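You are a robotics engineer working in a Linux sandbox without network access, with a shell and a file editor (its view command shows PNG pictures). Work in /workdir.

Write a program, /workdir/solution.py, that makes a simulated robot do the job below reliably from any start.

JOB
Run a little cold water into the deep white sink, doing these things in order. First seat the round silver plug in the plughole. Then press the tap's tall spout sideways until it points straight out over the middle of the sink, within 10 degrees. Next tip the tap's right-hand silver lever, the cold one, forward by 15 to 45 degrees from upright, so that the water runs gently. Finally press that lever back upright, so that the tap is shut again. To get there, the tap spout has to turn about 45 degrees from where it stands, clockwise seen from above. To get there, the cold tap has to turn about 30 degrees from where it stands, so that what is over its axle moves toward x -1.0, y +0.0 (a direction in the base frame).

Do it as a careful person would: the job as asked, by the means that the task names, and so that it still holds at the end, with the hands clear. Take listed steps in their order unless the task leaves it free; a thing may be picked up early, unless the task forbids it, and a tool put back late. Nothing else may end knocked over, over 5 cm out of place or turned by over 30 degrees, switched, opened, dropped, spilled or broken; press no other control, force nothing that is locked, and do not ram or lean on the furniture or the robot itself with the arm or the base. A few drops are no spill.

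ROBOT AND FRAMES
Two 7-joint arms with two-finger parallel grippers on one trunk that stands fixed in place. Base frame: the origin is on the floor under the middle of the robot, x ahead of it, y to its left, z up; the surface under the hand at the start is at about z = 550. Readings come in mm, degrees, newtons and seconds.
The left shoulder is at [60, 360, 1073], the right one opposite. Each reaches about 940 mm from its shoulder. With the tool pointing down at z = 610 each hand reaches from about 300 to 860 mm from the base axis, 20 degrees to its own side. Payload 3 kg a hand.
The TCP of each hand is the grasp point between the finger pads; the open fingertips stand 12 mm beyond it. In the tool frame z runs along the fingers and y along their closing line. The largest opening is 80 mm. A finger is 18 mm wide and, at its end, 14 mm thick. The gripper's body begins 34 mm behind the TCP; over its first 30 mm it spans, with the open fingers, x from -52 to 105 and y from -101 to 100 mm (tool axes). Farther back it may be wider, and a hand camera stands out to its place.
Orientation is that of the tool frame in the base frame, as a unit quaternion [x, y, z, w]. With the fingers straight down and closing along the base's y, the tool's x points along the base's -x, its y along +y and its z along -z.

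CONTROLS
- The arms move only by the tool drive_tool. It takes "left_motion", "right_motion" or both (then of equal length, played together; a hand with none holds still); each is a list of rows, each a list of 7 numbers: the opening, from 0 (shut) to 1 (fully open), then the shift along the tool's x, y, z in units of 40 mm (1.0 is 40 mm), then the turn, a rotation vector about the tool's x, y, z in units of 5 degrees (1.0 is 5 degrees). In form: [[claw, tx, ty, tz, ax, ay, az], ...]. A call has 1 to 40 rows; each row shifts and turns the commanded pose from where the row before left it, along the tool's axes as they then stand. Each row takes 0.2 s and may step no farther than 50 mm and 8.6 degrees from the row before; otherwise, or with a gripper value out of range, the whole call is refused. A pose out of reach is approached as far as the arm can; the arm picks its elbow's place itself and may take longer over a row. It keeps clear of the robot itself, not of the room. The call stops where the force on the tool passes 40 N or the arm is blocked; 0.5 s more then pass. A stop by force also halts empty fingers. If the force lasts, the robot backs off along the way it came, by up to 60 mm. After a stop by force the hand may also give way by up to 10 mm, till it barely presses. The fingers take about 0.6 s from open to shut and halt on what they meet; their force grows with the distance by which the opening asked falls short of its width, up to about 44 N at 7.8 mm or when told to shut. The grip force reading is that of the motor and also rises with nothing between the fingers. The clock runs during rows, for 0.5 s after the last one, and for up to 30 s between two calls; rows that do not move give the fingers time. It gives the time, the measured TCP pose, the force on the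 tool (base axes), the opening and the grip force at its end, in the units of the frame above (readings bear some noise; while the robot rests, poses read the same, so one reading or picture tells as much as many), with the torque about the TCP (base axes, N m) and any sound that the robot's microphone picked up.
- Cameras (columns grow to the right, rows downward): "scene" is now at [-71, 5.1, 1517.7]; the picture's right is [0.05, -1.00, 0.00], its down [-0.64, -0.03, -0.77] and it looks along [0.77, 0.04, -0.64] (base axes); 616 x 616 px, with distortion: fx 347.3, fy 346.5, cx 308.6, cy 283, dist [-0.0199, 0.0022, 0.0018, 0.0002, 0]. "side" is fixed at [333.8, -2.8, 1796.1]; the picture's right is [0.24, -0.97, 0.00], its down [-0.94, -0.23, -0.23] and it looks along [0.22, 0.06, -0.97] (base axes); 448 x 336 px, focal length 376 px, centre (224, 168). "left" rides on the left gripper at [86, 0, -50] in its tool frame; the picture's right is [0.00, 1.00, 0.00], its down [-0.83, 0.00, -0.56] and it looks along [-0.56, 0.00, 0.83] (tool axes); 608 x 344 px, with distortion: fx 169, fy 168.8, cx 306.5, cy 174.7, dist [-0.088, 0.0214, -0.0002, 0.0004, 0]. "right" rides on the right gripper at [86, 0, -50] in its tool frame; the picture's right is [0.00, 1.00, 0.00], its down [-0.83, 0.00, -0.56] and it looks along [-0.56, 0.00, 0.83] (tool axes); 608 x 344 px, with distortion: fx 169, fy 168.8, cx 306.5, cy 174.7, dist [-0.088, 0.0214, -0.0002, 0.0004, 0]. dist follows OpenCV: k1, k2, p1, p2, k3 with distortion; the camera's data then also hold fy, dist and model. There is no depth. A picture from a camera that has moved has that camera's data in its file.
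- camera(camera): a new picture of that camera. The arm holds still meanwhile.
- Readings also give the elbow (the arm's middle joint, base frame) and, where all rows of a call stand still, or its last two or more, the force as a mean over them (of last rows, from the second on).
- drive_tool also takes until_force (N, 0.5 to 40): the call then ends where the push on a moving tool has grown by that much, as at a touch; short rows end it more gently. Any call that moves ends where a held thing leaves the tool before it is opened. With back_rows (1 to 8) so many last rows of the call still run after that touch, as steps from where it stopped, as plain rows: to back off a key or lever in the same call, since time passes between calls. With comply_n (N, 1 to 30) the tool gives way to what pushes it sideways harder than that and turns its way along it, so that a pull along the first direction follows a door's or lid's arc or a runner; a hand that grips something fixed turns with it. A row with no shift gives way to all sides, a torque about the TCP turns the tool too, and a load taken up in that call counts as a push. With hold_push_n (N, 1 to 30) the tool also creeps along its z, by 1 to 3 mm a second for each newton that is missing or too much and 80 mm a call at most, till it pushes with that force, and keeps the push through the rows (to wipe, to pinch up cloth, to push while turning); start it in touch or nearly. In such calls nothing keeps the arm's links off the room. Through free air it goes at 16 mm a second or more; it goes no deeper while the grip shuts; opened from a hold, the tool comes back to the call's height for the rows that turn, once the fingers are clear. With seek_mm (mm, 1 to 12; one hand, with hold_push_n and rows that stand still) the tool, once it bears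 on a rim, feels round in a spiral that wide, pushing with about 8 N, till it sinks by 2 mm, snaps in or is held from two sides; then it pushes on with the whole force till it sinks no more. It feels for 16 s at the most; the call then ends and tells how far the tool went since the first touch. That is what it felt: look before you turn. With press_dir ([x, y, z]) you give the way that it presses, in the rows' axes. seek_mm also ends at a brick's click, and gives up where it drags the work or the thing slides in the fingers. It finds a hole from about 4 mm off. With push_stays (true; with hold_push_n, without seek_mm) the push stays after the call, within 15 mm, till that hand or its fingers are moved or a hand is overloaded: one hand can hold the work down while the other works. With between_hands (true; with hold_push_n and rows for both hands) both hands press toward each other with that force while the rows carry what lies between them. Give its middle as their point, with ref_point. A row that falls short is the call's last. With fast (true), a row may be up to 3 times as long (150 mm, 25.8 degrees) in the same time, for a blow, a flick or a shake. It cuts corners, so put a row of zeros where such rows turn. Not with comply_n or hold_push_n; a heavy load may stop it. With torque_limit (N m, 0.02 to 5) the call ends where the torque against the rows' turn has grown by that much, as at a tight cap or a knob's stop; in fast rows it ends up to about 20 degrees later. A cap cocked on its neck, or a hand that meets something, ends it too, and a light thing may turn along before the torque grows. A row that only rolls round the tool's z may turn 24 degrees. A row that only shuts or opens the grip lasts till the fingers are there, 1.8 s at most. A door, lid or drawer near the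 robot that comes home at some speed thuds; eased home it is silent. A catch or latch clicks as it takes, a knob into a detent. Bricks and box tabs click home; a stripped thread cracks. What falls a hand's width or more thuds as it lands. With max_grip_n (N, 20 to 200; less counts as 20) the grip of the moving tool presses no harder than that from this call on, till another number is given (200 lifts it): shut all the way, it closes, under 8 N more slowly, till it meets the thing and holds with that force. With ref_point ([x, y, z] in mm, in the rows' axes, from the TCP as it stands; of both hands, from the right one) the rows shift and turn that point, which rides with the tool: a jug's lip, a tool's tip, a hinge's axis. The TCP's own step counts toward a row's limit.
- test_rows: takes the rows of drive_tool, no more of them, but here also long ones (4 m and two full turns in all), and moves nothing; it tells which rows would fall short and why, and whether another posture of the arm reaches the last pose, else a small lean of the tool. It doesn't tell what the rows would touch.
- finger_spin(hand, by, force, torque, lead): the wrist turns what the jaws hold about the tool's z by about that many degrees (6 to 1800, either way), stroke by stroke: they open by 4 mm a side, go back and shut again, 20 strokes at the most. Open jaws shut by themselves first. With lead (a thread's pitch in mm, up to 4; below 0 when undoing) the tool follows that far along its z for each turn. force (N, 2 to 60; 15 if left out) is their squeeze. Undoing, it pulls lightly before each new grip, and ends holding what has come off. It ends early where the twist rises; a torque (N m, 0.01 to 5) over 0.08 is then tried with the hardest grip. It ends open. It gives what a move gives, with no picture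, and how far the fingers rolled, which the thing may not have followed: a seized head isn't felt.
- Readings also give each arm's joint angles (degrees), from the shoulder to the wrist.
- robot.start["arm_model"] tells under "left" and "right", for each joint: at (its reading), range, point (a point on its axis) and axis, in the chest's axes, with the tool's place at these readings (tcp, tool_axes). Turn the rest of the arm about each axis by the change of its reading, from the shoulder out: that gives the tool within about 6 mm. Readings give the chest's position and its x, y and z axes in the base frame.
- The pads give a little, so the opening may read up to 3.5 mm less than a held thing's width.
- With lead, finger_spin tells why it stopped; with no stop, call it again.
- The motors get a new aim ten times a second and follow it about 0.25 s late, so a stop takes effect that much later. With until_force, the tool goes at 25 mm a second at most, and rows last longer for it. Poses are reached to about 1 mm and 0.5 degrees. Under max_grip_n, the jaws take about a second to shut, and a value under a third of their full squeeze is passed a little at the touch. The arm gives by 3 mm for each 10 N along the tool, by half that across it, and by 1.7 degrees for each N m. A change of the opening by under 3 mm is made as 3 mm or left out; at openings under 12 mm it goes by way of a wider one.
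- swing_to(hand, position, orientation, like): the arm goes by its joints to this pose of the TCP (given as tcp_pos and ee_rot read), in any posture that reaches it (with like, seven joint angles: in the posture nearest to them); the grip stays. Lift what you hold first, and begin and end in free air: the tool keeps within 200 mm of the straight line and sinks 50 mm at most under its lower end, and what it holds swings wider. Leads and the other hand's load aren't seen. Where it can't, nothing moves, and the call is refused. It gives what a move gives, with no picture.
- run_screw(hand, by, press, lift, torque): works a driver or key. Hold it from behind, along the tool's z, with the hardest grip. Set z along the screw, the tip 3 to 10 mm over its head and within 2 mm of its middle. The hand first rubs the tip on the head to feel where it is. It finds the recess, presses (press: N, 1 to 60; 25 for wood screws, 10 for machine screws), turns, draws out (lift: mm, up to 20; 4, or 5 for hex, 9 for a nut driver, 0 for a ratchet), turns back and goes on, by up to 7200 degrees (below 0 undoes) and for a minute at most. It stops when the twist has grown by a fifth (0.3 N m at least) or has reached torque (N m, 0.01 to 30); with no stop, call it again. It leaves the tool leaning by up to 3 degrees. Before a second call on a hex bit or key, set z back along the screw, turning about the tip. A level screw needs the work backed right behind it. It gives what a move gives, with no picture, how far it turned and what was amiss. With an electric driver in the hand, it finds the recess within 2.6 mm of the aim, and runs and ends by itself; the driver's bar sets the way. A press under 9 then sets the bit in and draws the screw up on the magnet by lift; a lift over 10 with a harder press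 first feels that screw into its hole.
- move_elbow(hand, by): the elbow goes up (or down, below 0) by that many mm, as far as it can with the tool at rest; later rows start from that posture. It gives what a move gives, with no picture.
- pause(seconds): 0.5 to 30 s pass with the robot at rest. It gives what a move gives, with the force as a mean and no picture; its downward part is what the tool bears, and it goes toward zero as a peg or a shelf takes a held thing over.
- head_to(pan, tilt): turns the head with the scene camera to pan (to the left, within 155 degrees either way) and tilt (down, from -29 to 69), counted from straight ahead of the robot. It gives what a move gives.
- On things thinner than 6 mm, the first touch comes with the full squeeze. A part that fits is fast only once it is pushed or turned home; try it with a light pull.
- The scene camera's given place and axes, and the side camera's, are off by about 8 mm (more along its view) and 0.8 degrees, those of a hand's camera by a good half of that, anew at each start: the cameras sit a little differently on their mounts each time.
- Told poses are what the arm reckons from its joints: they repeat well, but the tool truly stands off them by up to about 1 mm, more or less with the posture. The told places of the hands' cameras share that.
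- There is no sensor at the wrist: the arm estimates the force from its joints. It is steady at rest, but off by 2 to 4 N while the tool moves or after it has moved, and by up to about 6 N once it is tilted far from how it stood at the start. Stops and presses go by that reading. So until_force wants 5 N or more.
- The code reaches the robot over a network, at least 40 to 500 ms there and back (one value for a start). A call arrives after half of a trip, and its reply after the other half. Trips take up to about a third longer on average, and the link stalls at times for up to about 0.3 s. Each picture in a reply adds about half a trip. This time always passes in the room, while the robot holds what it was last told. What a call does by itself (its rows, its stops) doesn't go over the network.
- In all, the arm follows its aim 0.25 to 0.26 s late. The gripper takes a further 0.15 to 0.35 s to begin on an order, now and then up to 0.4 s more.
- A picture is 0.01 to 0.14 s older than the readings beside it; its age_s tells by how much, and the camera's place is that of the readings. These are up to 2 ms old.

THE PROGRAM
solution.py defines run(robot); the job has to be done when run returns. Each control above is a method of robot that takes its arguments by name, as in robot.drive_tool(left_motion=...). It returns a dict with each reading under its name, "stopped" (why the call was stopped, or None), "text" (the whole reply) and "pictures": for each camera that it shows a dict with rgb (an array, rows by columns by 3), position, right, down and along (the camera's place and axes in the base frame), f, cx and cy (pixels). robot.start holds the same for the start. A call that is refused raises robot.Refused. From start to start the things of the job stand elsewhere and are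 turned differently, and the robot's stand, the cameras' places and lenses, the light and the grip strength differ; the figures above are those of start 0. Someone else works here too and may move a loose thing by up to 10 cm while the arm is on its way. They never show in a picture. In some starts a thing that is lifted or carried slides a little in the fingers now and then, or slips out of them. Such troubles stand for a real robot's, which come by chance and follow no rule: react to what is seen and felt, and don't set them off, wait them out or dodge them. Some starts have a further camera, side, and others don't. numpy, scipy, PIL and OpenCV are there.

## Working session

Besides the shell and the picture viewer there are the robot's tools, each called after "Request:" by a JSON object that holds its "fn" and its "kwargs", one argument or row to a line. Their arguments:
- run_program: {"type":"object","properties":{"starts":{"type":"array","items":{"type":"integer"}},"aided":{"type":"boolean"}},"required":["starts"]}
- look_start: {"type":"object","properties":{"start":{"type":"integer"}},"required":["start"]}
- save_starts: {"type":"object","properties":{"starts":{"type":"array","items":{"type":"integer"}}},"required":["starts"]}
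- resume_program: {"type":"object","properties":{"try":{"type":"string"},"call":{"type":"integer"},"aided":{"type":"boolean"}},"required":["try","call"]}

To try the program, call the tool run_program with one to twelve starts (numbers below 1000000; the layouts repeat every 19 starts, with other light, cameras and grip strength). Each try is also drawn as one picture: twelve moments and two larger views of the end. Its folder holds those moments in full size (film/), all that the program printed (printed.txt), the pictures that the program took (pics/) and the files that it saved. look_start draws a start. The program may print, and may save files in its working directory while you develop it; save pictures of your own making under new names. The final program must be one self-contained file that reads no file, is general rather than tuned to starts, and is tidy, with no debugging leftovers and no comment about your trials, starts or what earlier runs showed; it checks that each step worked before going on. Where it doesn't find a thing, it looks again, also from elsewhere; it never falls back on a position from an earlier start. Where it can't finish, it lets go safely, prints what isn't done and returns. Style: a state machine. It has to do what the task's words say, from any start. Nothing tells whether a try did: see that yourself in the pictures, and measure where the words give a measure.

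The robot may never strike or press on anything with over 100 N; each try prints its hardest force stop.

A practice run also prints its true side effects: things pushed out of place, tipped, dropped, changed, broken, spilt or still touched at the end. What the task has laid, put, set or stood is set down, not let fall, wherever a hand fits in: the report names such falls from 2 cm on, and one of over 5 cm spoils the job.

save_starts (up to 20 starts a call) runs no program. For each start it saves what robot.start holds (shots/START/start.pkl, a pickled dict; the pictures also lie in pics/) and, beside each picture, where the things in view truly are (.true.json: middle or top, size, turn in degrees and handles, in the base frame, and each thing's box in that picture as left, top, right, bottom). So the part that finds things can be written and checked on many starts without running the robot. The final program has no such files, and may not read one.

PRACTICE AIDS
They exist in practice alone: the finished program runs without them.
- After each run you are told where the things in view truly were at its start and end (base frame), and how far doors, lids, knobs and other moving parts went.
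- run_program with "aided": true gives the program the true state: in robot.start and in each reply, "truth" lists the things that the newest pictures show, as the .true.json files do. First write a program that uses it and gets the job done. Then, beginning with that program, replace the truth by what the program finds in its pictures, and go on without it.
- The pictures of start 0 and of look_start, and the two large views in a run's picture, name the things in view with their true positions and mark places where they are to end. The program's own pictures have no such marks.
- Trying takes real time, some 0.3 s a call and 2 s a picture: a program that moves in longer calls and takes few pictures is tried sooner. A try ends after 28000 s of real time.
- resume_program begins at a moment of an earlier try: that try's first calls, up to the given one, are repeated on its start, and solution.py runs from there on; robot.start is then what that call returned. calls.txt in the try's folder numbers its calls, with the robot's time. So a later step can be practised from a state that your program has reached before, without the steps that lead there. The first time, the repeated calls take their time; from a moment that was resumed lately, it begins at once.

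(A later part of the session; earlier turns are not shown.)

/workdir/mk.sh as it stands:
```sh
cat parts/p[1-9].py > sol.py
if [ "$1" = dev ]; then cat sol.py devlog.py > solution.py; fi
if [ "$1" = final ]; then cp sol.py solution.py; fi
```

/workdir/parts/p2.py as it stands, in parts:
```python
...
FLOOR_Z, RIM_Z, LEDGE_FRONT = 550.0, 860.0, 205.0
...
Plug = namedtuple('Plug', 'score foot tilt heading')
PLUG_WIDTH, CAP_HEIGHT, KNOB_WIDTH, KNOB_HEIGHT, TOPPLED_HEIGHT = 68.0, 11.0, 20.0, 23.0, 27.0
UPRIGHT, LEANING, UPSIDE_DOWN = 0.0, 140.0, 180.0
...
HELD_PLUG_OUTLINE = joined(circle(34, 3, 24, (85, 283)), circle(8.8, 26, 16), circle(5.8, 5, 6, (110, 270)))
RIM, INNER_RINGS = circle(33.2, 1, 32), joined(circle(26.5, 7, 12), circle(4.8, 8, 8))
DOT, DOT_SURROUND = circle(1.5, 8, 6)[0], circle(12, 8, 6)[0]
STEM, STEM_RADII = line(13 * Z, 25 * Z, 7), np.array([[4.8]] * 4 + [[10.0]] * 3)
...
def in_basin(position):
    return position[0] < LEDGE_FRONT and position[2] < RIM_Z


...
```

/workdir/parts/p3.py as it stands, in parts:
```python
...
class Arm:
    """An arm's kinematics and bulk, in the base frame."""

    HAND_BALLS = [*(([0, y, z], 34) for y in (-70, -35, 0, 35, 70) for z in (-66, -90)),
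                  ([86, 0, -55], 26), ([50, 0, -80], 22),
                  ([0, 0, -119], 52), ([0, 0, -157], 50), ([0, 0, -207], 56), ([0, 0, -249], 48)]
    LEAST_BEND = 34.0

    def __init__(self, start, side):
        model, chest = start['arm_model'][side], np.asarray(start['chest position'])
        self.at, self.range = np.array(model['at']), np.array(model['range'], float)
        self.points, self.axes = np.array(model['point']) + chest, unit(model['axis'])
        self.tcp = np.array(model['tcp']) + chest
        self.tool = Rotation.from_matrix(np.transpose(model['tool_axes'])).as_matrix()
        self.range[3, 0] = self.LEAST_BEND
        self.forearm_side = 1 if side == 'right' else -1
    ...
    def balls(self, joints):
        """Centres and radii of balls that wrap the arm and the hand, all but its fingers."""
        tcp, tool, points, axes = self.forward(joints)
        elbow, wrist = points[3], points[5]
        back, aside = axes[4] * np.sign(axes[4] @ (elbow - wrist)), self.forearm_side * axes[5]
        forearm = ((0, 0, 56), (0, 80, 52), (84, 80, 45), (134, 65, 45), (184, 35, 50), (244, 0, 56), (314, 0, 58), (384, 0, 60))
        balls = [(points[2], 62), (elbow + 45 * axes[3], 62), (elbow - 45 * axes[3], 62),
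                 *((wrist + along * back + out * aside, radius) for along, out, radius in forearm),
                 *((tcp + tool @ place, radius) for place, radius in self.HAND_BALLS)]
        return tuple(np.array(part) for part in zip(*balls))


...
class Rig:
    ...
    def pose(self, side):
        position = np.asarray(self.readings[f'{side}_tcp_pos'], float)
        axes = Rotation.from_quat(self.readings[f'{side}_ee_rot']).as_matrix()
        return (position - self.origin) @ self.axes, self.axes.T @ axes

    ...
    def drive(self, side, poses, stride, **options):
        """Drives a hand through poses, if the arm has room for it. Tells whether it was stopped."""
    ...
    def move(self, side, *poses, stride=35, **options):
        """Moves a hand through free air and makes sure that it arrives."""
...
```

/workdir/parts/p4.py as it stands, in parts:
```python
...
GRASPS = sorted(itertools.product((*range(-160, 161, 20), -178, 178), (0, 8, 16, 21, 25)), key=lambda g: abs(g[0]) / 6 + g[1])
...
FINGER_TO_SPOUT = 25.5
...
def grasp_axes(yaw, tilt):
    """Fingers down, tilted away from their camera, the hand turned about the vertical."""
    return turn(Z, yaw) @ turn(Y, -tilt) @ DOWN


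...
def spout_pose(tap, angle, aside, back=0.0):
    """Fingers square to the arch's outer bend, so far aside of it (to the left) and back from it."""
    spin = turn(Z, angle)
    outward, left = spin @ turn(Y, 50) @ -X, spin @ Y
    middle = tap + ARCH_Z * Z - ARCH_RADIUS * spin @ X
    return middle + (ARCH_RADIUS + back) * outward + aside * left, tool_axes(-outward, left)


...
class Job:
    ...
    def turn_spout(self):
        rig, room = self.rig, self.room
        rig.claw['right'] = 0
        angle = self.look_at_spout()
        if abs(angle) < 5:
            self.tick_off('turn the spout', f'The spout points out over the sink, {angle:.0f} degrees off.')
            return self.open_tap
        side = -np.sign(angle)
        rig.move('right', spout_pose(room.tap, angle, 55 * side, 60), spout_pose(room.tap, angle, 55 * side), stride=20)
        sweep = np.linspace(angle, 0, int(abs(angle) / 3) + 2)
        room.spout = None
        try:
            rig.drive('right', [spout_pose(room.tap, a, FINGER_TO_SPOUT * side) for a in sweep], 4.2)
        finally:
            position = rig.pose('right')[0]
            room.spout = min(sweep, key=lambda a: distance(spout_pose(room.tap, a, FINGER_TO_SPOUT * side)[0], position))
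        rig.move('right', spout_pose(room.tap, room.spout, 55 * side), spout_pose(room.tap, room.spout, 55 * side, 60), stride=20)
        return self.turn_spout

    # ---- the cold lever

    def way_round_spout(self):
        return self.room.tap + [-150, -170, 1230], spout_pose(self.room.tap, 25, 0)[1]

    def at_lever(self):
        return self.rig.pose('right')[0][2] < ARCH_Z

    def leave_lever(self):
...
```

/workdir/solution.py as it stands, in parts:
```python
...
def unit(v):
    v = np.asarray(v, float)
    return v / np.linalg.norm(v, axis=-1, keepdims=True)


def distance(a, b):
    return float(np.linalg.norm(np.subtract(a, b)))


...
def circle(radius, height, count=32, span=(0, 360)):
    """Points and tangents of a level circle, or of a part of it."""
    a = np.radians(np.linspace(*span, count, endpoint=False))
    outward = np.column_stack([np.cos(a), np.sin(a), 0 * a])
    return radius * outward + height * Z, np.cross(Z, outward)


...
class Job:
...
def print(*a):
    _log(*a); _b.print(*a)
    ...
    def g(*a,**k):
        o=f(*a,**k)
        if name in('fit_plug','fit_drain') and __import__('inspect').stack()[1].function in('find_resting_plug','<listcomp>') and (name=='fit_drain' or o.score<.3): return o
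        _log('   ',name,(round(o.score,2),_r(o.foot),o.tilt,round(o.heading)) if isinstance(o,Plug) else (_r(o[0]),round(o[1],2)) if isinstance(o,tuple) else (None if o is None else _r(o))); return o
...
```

```bash
cd /workdir && sh mk.sh final && python -m pyflakes solution.py 2>&1 | head; awk 'length>120{print FILENAME": "FNR": "length}' parts/*.py; python - <<'E'
import ast,re
s=open('solution.py').read(); t=ast.parse(s)
names=set()
for n in ast.walk(t):
    if isinstance(n,(ast.FunctionDef,ast.ClassDef)): names.add(n.name)
    if isinstance(n,ast.Name) and isinstance(n.ctx,ast.Store) and n.id.isupper(): names.add(n.id)
    if isinstance(n,ast.Attribute) and isinstance(n.ctx,ast.Store): names.add(n.attr)
print([n for n in names if len(re.findall(r'\b'+n+r'\b',s))<2])
E
sed -n '1,110p' parts/p4.py
```

```text
python3.13: No module named pyflakes
parts/p3.py: 94: 129
parts/p4.py: 8: 126
parts/p4.py: 21: 124
parts/p4.py: 372: 121
parts/p4.py: 373: 130
['CAP_HEIGHT']


# ---------------------------------------------------------------- the hands' poses

RESTS = {'left': (np.array([-60.0, 300.0, 1100.0]), DOWN), 'right': (np.array([-50.0, -330.0, 1250.0]), DOWN)}
PLUG_LOOKS = ([140, 170, 1020], [-80, 0, 930], [-70, 170, 960], [-40, 60, 800], [120, 60, 1000], [-40, -60, 800])
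# The hand's yaw and tilt at the plug, the plainest first.
GRASPS = sorted(itertools.product((*range(-160, 161, 20), -178, 178), (0, 8, 16, 21, 25)), key=lambda g: abs(g[0]) / 6 + g[1])
KNOB_CLAW, HOVER, OPEN_FINGERTIP = 0.6, 55.0, np.array([0.0, 47.0, 12.0])

FINGER_TO_SPOUT = 25.5
LEVER_AXES = tool_axes(turn(Z, 62) @ turn(Y, 43) @ X, -X)
# Places of the TCP at the cold lever: behind the axle and above it.
BEHIND_LEVER, LEVER_OPEN, LEVER_SHUT = np.array([[40.0, 77.0], [-16.0, 66.0], [-22.0, 68.0]])
OPEN_LEAN = 30.0


def way_between(start, goal):
    """Poses from start to goal. A way that touches the basin keeps to its middle, and turns the hand there."""
    def middle(pose):
        low, high = ([-60, -60, FLOOR_Z + 125], [30, 60, RIM_Z]) if in_basin(pose[0]) else ([-60, -90, 935], [70, 90, 1000])
        return np.clip(pose[0], low, high), pose[1]

    close = distance(start[0], goal[0]) < 30 and np.linalg.norm(turn_between(start[1], goal[1])) < 5
    if close or not (in_basin(start[0]) or in_basin(goal[0])):
        return [goal]
    return [middle(start), middle(goal), goal]


def above(pose, height=HOVER):
    return pose[0] + height * Z, pose[1]


def grasp_axes(yaw, tilt):
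    """Fingers down, tilted away from their camera, the hand turned about the vertical."""
    return turn(Z, yaw) @ turn(Y, -tilt) @ DOWN


def knob_grasps(plug):
    """Pairs of poses: the fingers round an upright plug's knob, and the same at the plughole."""
    for yaw, tilt in GRASPS:
        knob = (KNOB_HEIGHT + tilt / 10) * Z
        for seat_yaw in dict.fromkeys((yaw, 0, 90 * np.sign(yaw))):
            yield (plug.foot + knob, grasp_axes(yaw, tilt)), (FLOOR_Z * Z + knob, grasp_axes(seat_yaw, tilt))


def across(plug, yaw, tilt):
    """The fingers on either side of a toppled plug."""
    axes = grasp_axes(yaw, tilt)
    return plug.foot + 2 * turn(Z, plug.heading) @ turn(Y, plug.tilt) @ Z - 4 * axes[:, 2], axes


def turn_overs(plug):
    """Pairs of poses: across a toppled plug, and amid the basin, having turned it 70 degrees upward."""
    headings = [plug.heading] if plug.tilt == LEANING else [0, 90, 180, 270]
    for heading, (flip, tilt, last_tilt) in itertools.product(headings, ((180, 24, -46), (0, -44, 26), (180, 14, -56))):
        for axes in (grasp_axes(yaw, last_tilt) for yaw in (0, 90, -90, -140, 140)):
            place = BASIN[0] + 100 * axes[:, 2] * [1, 1, 0] + PLUG_WIDTH / 2 * Z
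            yield across(plug, heading + flip, tilt), (place, axes)


def fetches(plug, skew):
    """Pairs of poses: across a toppled plug, at most so many degrees askew, and in the open, its knob to the front."""
    for yaw, tilt in GRASPS:
        if plug.tilt == UPSIDE_DOWN or abs((yaw - plug.heading + 90) % 180 - 90) <= skew:
            hold = across(plug, yaw, tilt)
            for last_yaw in (yaw + 180 - plug.heading, yaw - plug.heading, yaw):
                yield hold, (np.array([0, np.copysign(85, plug.foot[1]), hold[0][2]]), grasp_axes(last_yaw, tilt))


def drags(plug):
    """Pairs of poses: one open fingertip on the plug's brim, and having drawn it into the open."""
    inward = ([-40, np.copysign(30, plug.foot[1]), 0] - plug.foot) * [1, 1, 0]
    for (yaw, tilt), finger, mask in itertools.product(GRASPS, (1, -1), (X + Y, X, Y)):
        axes = grasp_axes(yaw, tilt)
        tip = plug.foot + 26 * unit(inward * mask) + ((8 if plug.tilt == UPRIGHT else -8) + tilt / 7) * Z
        position = tip - axes @ (OPEN_FINGERTIP * [1, finger, 1])
        yield (position, axes), (position + inward * min(1, 150 / np.linalg.norm(inward)), axes)


def spout_pose(tap, angle, aside, back=0.0):
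    """Fingers square to the arch's outer bend, so far aside of it (to the left) and back from it."""
    spin = turn(Z, angle)
    outward, left = spin @ turn(Y, 50) @ -X, spin @ Y
    middle = tap + ARCH_Z * Z - ARCH_RADIUS * spin @ X
    return middle + (ARCH_RADIUS + back) * outward + aside * left, tool_axes(-outward, left)


def lever_pose(tap, place, back=0.0):
    """Fingers from above on the right, at a place in the cold lever's plane or so far back from it."""
    return tap + [place[0], -74, AXLE_Z + place[1]] - back * LEVER_AXES[:, 2], LEVER_AXES


# ---------------------------------------------------------------- the job

class Job:
    """The state machine. Each state is a method that does one step, checks it and names the next state."""

    TRIES = 12

    def __init__(self, robot):
        self.room = Room()
        self.rig = Rig(robot, self.room)
        self.start_pictures = robot.start['pictures']
        self.drain = np.array([0.0, 0.0, FLOOR_Z + 1])
        self.hand, self.plug_looks = 'left', itertools.cycle(PLUG_LOOKS)
        self.plug = self.hold = self.goal = None
        self.replanning = False
        self.lean, self.press_force = 0.0, 12.0
        self.undone = ['seat the plug', 'turn the spout', 'open the cold tap', 'shut the cold tap']
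```

```bash
cd /workdir && python - <<'E'
p=open('parts/p2.py').read()
p=p.replace("PLUG_WIDTH, CAP_HEIGHT, KNOB_WIDTH, KNOB_HEIGHT, TOPPLED_HEIGHT = 68.0, 11.0,","PLUG_WIDTH, CAP_HEIGHT, KNOB_WIDTH, KNOB_HEIGHT, TOPPLED_HEIGHT = 68.0, 8.0,")
p=p.replace("circle(4.8, 8, 8))","circle(4.8, CAP_HEIGHT, 8))").replace("circle(1.5, 8, 6)[0], circle(12, 8, 6)[0]","circle(1.5, CAP_HEIGHT, 6)[0], circle(12, CAP_HEIGHT, 6)[0]")
open('parts/p2.py','w').write(p)
p=open('parts/p3.py').read()
p=p.replace('''        forearm = ((0, 0, 56), (0, 80, 52), (84, 80, 45), (134, 65, 45), (184, 35, 50), (244, 0, 56), (314, 0, 58), (384, 0, 60))
''','').replace("for along, out, radius in forearm","for along, out, radius in self.FOREARM_BALLS")
p=p.replace('''    LEAST_BEND = 34.0
''','''    FOREARM_BALLS = [(0, 0, 56), (0, 80, 52), (84, 80, 45), (134, 65, 45),
                     (184, 35, 50), (244, 0, 56), (314, 0, 58), (384, 0, 60)]
    LEAST_BEND = 34.0
''')
p=p.replace('''    HAND_BALLS = [*(''','''    # The hand's balls lie in the tool's frame; the forearm's lie so far back from the wrist and so far aside.
    HAND_BALLS = [*(''')
open('parts/p3.py','w').write(p)
p=open('parts/p4.py').read()
p=p.replace("(0, 8, 16, 21, 25)), key=lambda g: abs(g[0]) / 6 + g[1])","(0, 8, 16, 21, 25)),\n                key=lambda grasp: abs(grasp[0]) / 6 + grasp[1])")
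p=p.replace('''        low, high = ([-60, -60, FLOOR_Z + 125], [30, 60, RIM_Z]) if in_basin(pose[0]) else ([-60, -90, 935], [70, 90, 1000])
        return np.clip(pose[0], low, high), pose[1]
''','''        return np.clip(pose[0], *(AMID_BASIN if in_basin(pose[0]) else OVER_BASIN)), pose[1]
''')
p=p.replace('''# The hand's yaw and tilt at the plug''','''AMID_BASIN, OVER_BASIN = ([-60, -60, FLOOR_Z + 125], [30, 60, RIM_Z]), ([-60, -90, RIM_Z + 75], [70, 90, RIM_Z + 140])
# The hand's yaw and tilt at the plug''')
p=p.replace('''    for (yaw, tilt), finger, mask in itertools.product(GRASPS, (1, -1), (X + Y, X, Y)):
        axes = grasp_axes(yaw, tilt)
        tip = plug.foot + 26 * unit(inward * mask) + ((8 if plug.tilt == UPRIGHT else -8) + tilt / 7) * Z
''','''    height = CAP_HEIGHT if plug.tilt == UPRIGHT else -CAP_HEIGHT
    for (yaw, tilt), finger, mask in itertools.product(GRASPS, (1, -1), (X + Y, X, Y)):
        axes = grasp_axes(yaw, tilt)
        tip = plug.foot + 26 * unit(inward * mask) + (height + tilt / 7) * Z
''')
old=p[p.index("        side = -np.sign(angle)"):p.index("    # ---- the cold lever")]
new='''        aside, touching = -np.sign(angle) * np.array([55, FINGER_TO_SPOUT])
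        rig.move('right', spout_pose(room.tap, angle, aside, 60), spout_pose(room.tap, angle, aside), stride=20)
        sweep = {a: spout_pose(room.tap, a, touching) for a in np.linspace(angle, 0, int(abs(angle) / 3) + 2)}
        room.spout = None
        try:
            rig.drive('right', list(sweep.values()), 4.2)
        finally:
            room.spout = angle = min(sweep, key=lambda a: distance(sweep[a][0], rig.pose('right')[0]))
        rig.move('right', spout_pose(room.tap, angle, aside), spout_pose(room.tap, angle, aside, 60), stride=20)
        return self.turn_spout

'''
p=p.replace(old,new)
open('parts/p4.py','w').write(p)
E
sh mk.sh final; awk 'length>120{print FILENAME": "FNR": "length}' parts/*.py; python -c "import solution"; wc -l solution.py; sed -n '97,330p' parts/p4.py
```

```text
980 solution.py

class Job:
    """The state machine. Each state is a method that does one step, checks it and names the next state."""

    TRIES = 12

    def __init__(self, robot):
        self.room = Room()
        self.rig = Rig(robot, self.room)
        self.start_pictures = robot.start['pictures']
        self.drain = np.array([0.0, 0.0, FLOOR_Z + 1])
        self.hand, self.plug_looks = 'left', itertools.cycle(PLUG_LOOKS)
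        self.plug = self.hold = self.goal = None
        self.replanning = False
        self.lean, self.press_force = 0.0, 12.0
        self.undone = ['seat the plug', 'turn the spout', 'open the cold tap', 'shut the cold tap']
        self.after_trouble = {
            self.survey: self.survey,
            self.make_room: self.make_room,
            self.find_plug: self.find_plug,
            self.approach_plug: self.find_plug,
            self.drag_plug: self.find_plug,
            self.shift_plug: self.find_plug,
            self.grasp_plug: self.find_plug,
            self.carry_plug: self.carry_plug,
            self.seat_plug: self.carry_plug,
            self.check_plug: self.find_plug,
            self.clear_basin: self.clear_basin,
            self.turn_spout: self.turn_spout,
            self.open_tap: self.open_tap,
            self.shut_tap: self.shut_tap}

    def run(self):
        state, visits = self.survey, Counter()
        while state:
            visits[state] += 1
            if visits[state] > self.TRIES:
                state = self.shut_tap if state == self.open_tap else None
                continue
            try:
                state = state()
            except (Trouble, self.rig.robot.Refused) as trouble:
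                print(f'{state.__name__}: {trouble}')
                state = self.after_trouble[state]
        self.leave()
        print('Not done: ' + ', '.join(self.undone) if self.undone else 'The job is done.')

    def tick_off(self, step, remark):
        if step in self.undone:
            self.undone.remove(step)
        print(remark)

    # ---- finding the sink

    def survey(self):
        rig = self.rig
        pictures, self.start_pictures = self.start_pictures, {}
        if not pictures:
            pan, tilt = rig.readings['head pan, tilt']
            rig.turn_head(pan=-20 if pan > 0 else 20, tilt=35 if tilt > 45 else 55)
            pictures = {camera: rig.picture(camera) for camera in ('scene', *HANDS)}
        rig.set_frame(0, 0, 0)
        scene = rig.view('scene', pictures['scene'])
        drain, _ = fit_drain(scene, [550, 0], [350, 400], 5)
        rough, score = fit_sink([scene], [*drain, 0], [8, 8, 40], [8, 8, 1])
        if score < SINK_SEEN:
            raise Trouble('the sink is not in sight')
        sink, score = fit_sink([rig.view(side, pictures[side]) for side in HANDS], rough, [48, 48, 3], [4, 4, 1])
        rig.set_frame(*(sink if score > SINK_SEEN else rough))
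        views = [rig.view(side, pictures[side]) for side in HANDS]
        (_, _, self.room.spout), _ = fit_spout(views, [*TAP_PLACE[:2], 0], [6, 6, 90], [3, 3, 2])
        self.plug = find_resting_plug(views[0], [LEDGE], 3)
        return self.make_room

    def make_room(self):
        """Takes the right hand out of the left one's way, and the left one down from under the airer."""
        rig = self.rig
        rig.move('right', RESTS['right'])
        position, axes = rig.pose('left')
        rig.move('left', (np.array([min(position[0], 140), min(position[1], 190), 1080]), axes))
        return self.approach_plug if self.plug else self.find_plug

    # ---- the plug

    def move_hand(self, pose):
        self.rig.move(self.hand, *way_between(self.rig.pose(self.hand), pose))

    def raise_hand(self):
        """Lifts the hand straight up off the ledge or the sink's floor, if it is down there."""
        position, axes = self.rig.pose(self.hand)
        missing = (FLOOR_Z if in_basin(position) else RIM_Z) + KNOB_HEIGHT + HOVER - position[2]
        if missing > 5:
            self.rig.move(self.hand, (position + missing * Z, axes), stride=15)

    def rest_hand(self):
        if distance(self.rig.pose(self.hand)[0], RESTS[self.hand][0]) > 30:
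            self.raise_hand()
            self.move_hand(RESTS[self.hand])

    def change_hand(self, side):
        if side != self.hand:
            self.rest_hand()
            self.hand = side

    def holds_something(self):
        return self.rig.claw[self.hand] == 0 and self.rig.opening(self.hand) > 3

    def holds_knob(self):
        return self.holds_something() and abs(self.rig.opening(self.hand) - KNOB_WIDTH) < 5

    def let_go(self):
        """Opens the fingers; what they hold is set down first."""
        rig, (position, axes) = self.rig, self.rig.pose(self.hand)
        if self.holds_something():
            below = RIM_Z if position[0] > LEDGE_FRONT else FLOOR_Z
            rig.drive(self.hand, [(np.append(position[:2], below + 14), axes)], 3, until_force=8)
        if rig.claw[self.hand] < 1:
            rig.set_claw(self.hand, 1.0)

    def find_plug(self):
        self.let_go()
        self.change_hand('left')
        self.raise_hand()
        for look in itertools.islice(self.plug_looks, len(PLUG_LOOKS)):
            self.move_hand((np.array(look, float), DOWN))
            self.plug = find_resting_plug(self.rig.view(self.hand), (LEDGE, BASIN), 3)
            if self.plug:
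                return self.approach_plug
        raise Trouble('the plug is not in sight')

    def choose(self, options):
        """The first of some pairs of poses that leaves an arm ample room, else the roomiest, with that arm's side."""
        rig, best_gap, best = self.rig, Rig.LEAST_GAP, None
        for side, (hold, goal) in itertools.product(HANDS, options):
            if best_gap < 15 and rig.gap_of_hand(hold) > best_gap + 2:
                gap = rig.gap_along(side, [*way_between(rig.pose(side), above(hold)), hold, above(hold),
                                           *way_between(above(hold), above(goal)), goal, above(goal),
                                           *way_between(above(goal), (np.array(PLUG_LOOKS[1], float), DOWN))])
                if gap > best_gap + 2:
                    best_gap, best = gap, (side, hold, goal)
        return best

    def plan(self, plug):
        """The state that can do most for the plug where it lies, the hand for it, and that hand's two poses."""
        if plug.tilt == UPRIGHT:
            ways = [(self.grasp_plug, knob_grasps(plug))]
        else:
            ways = [(self.shift_plug, poses) for poses in (turn_overs(plug), fetches(plug, 30), fetches(plug, 90))]
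        if in_basin(plug.foot):
            ways.append((self.drag_plug, drags(plug)))
        for state, options in ways:
            choice = self.choose(options)
            if choice:
                return (state, *choice)
        raise Trouble('no hand has room at the plug')

    def approach_plug(self):
        """Hovers over the plug, ready to take hold of it, and looks again from there."""
        rig, seen = self.rig, self.plug
        state, side, (position, axes), self.goal = self.plan(seen)
        self.change_hand(side)
        rig.claw[side] = KNOB_CLAW if state == self.grasp_plug else 1.0
        self.move_hand(above((position, axes)))
        surface = np.append(seen.foot[:2], FLOOR_Z if in_basin(seen.foot) else RIM_Z)
        self.plug = plug = find_resting_plug(rig.view(side), [(surface, (24, 24))], 1.5)
        if not plug or (plug.tilt == UPRIGHT and plug.score < PLUG_SEEN):
            raise Trouble('the plug is not where it was seen')
        swung = plug.tilt == LEANING and np.cos(np.radians(plug.heading - seen.heading)) < 0.94
        self.replanning = plug.tilt != seen.tilt or (swung and not self.replanning)
        self.hold = position + plug.foot - seen.foot, axes
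        return self.approach_plug if self.replanning else state

    def close_on_plug(self):
        self.rig.move(self.hand, above(self.hold, 30), self.hold, stride=5, until_force=12)
        self.rig.set_claw(self.hand, 0)

    def touch_down(self, pose):
        """Lowers the hand till it bears on something near a pose. Gives the pose at which it did."""
        if not self.rig.drive(self.hand, [above(pose, -12)], 1.5, until_force=7):
            raise Trouble('the hand felt nothing below it')
        return self.rig.pose(self.hand)

    def drag_plug(self):
        print('The plug lies too near a wall; drawing it into the open.')
        self.rig.move(self.hand, above(self.hold, 36), stride=15)
        position, axes = self.touch_down(self.hold)
        way = [(position, axes)] * 3 + [(position + self.goal[0] - self.hold[0], axes)]
        self.rig.drive(self.hand, way, 5, hold_push_n=8, press_dir=(-Z @ axes).tolist())
        return self.find_plug

    def shift_plug(self):
        print('The plug has toppled; setting it down afresh.')
        self.close_on_plug()
        self.raise_hand()
        if not self.holds_something():
            raise Trouble('the fingers missed the plug')
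        self.move_hand(above(self.goal))
        self.rig.move(self.hand, above(self.goal, 16), stride=15)
        self.touch_down(self.goal)
        self.rig.set_claw(self.hand, 1.0)
        return self.find_plug

    def grasp_plug(self):
        self.close_on_plug()
        if not self.holds_knob():
            raise Trouble('the fingers missed the knob')
        return self.carry_plug

    def carry_plug(self):
        rig, axes = self.rig, self.goal[1]
        self.raise_hand()
        if self.holds_knob():
            self.move_hand((self.drain + 124 * Z, axes))
        if not self.holds_knob():
            print('The plug has left the fingers.')
            return self.find_plug
        view, tcp = rig.view(self.hand), rig.pose(self.hand)[0]
        drain, score = fit_drain(view, self.drain[:2], 30, 2)
        if score < DRAIN_SEEN:
            raise Trouble('the plughole is not in sight')
        self.drain = np.append(drain, self.drain[2])
        held = fit_plug(view, tcp - KNOB_HEIGHT * Z, [8, 8, 6], 1, outline=HELD_PLUG_OUTLINE)
        self.goal = self.drain + (tcp - held.foot if held.score > HELD_PLUG_SEEN else KNOB_HEIGHT * Z), axes
        return self.seat_plug

    def seat_plug(self):
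        self.rig.move(self.hand, above(self.goal, 14), stride=15)
        if not self.holds_knob():
            return self.carry_plug
        touch = self.touch_down(self.goal)
        self.rig.drive(self.hand, [above(touch, -10), above(touch, -1)], 1.25)
        self.rig.set_claw(self.hand, KNOB_CLAW)
        return self.check_plug
```

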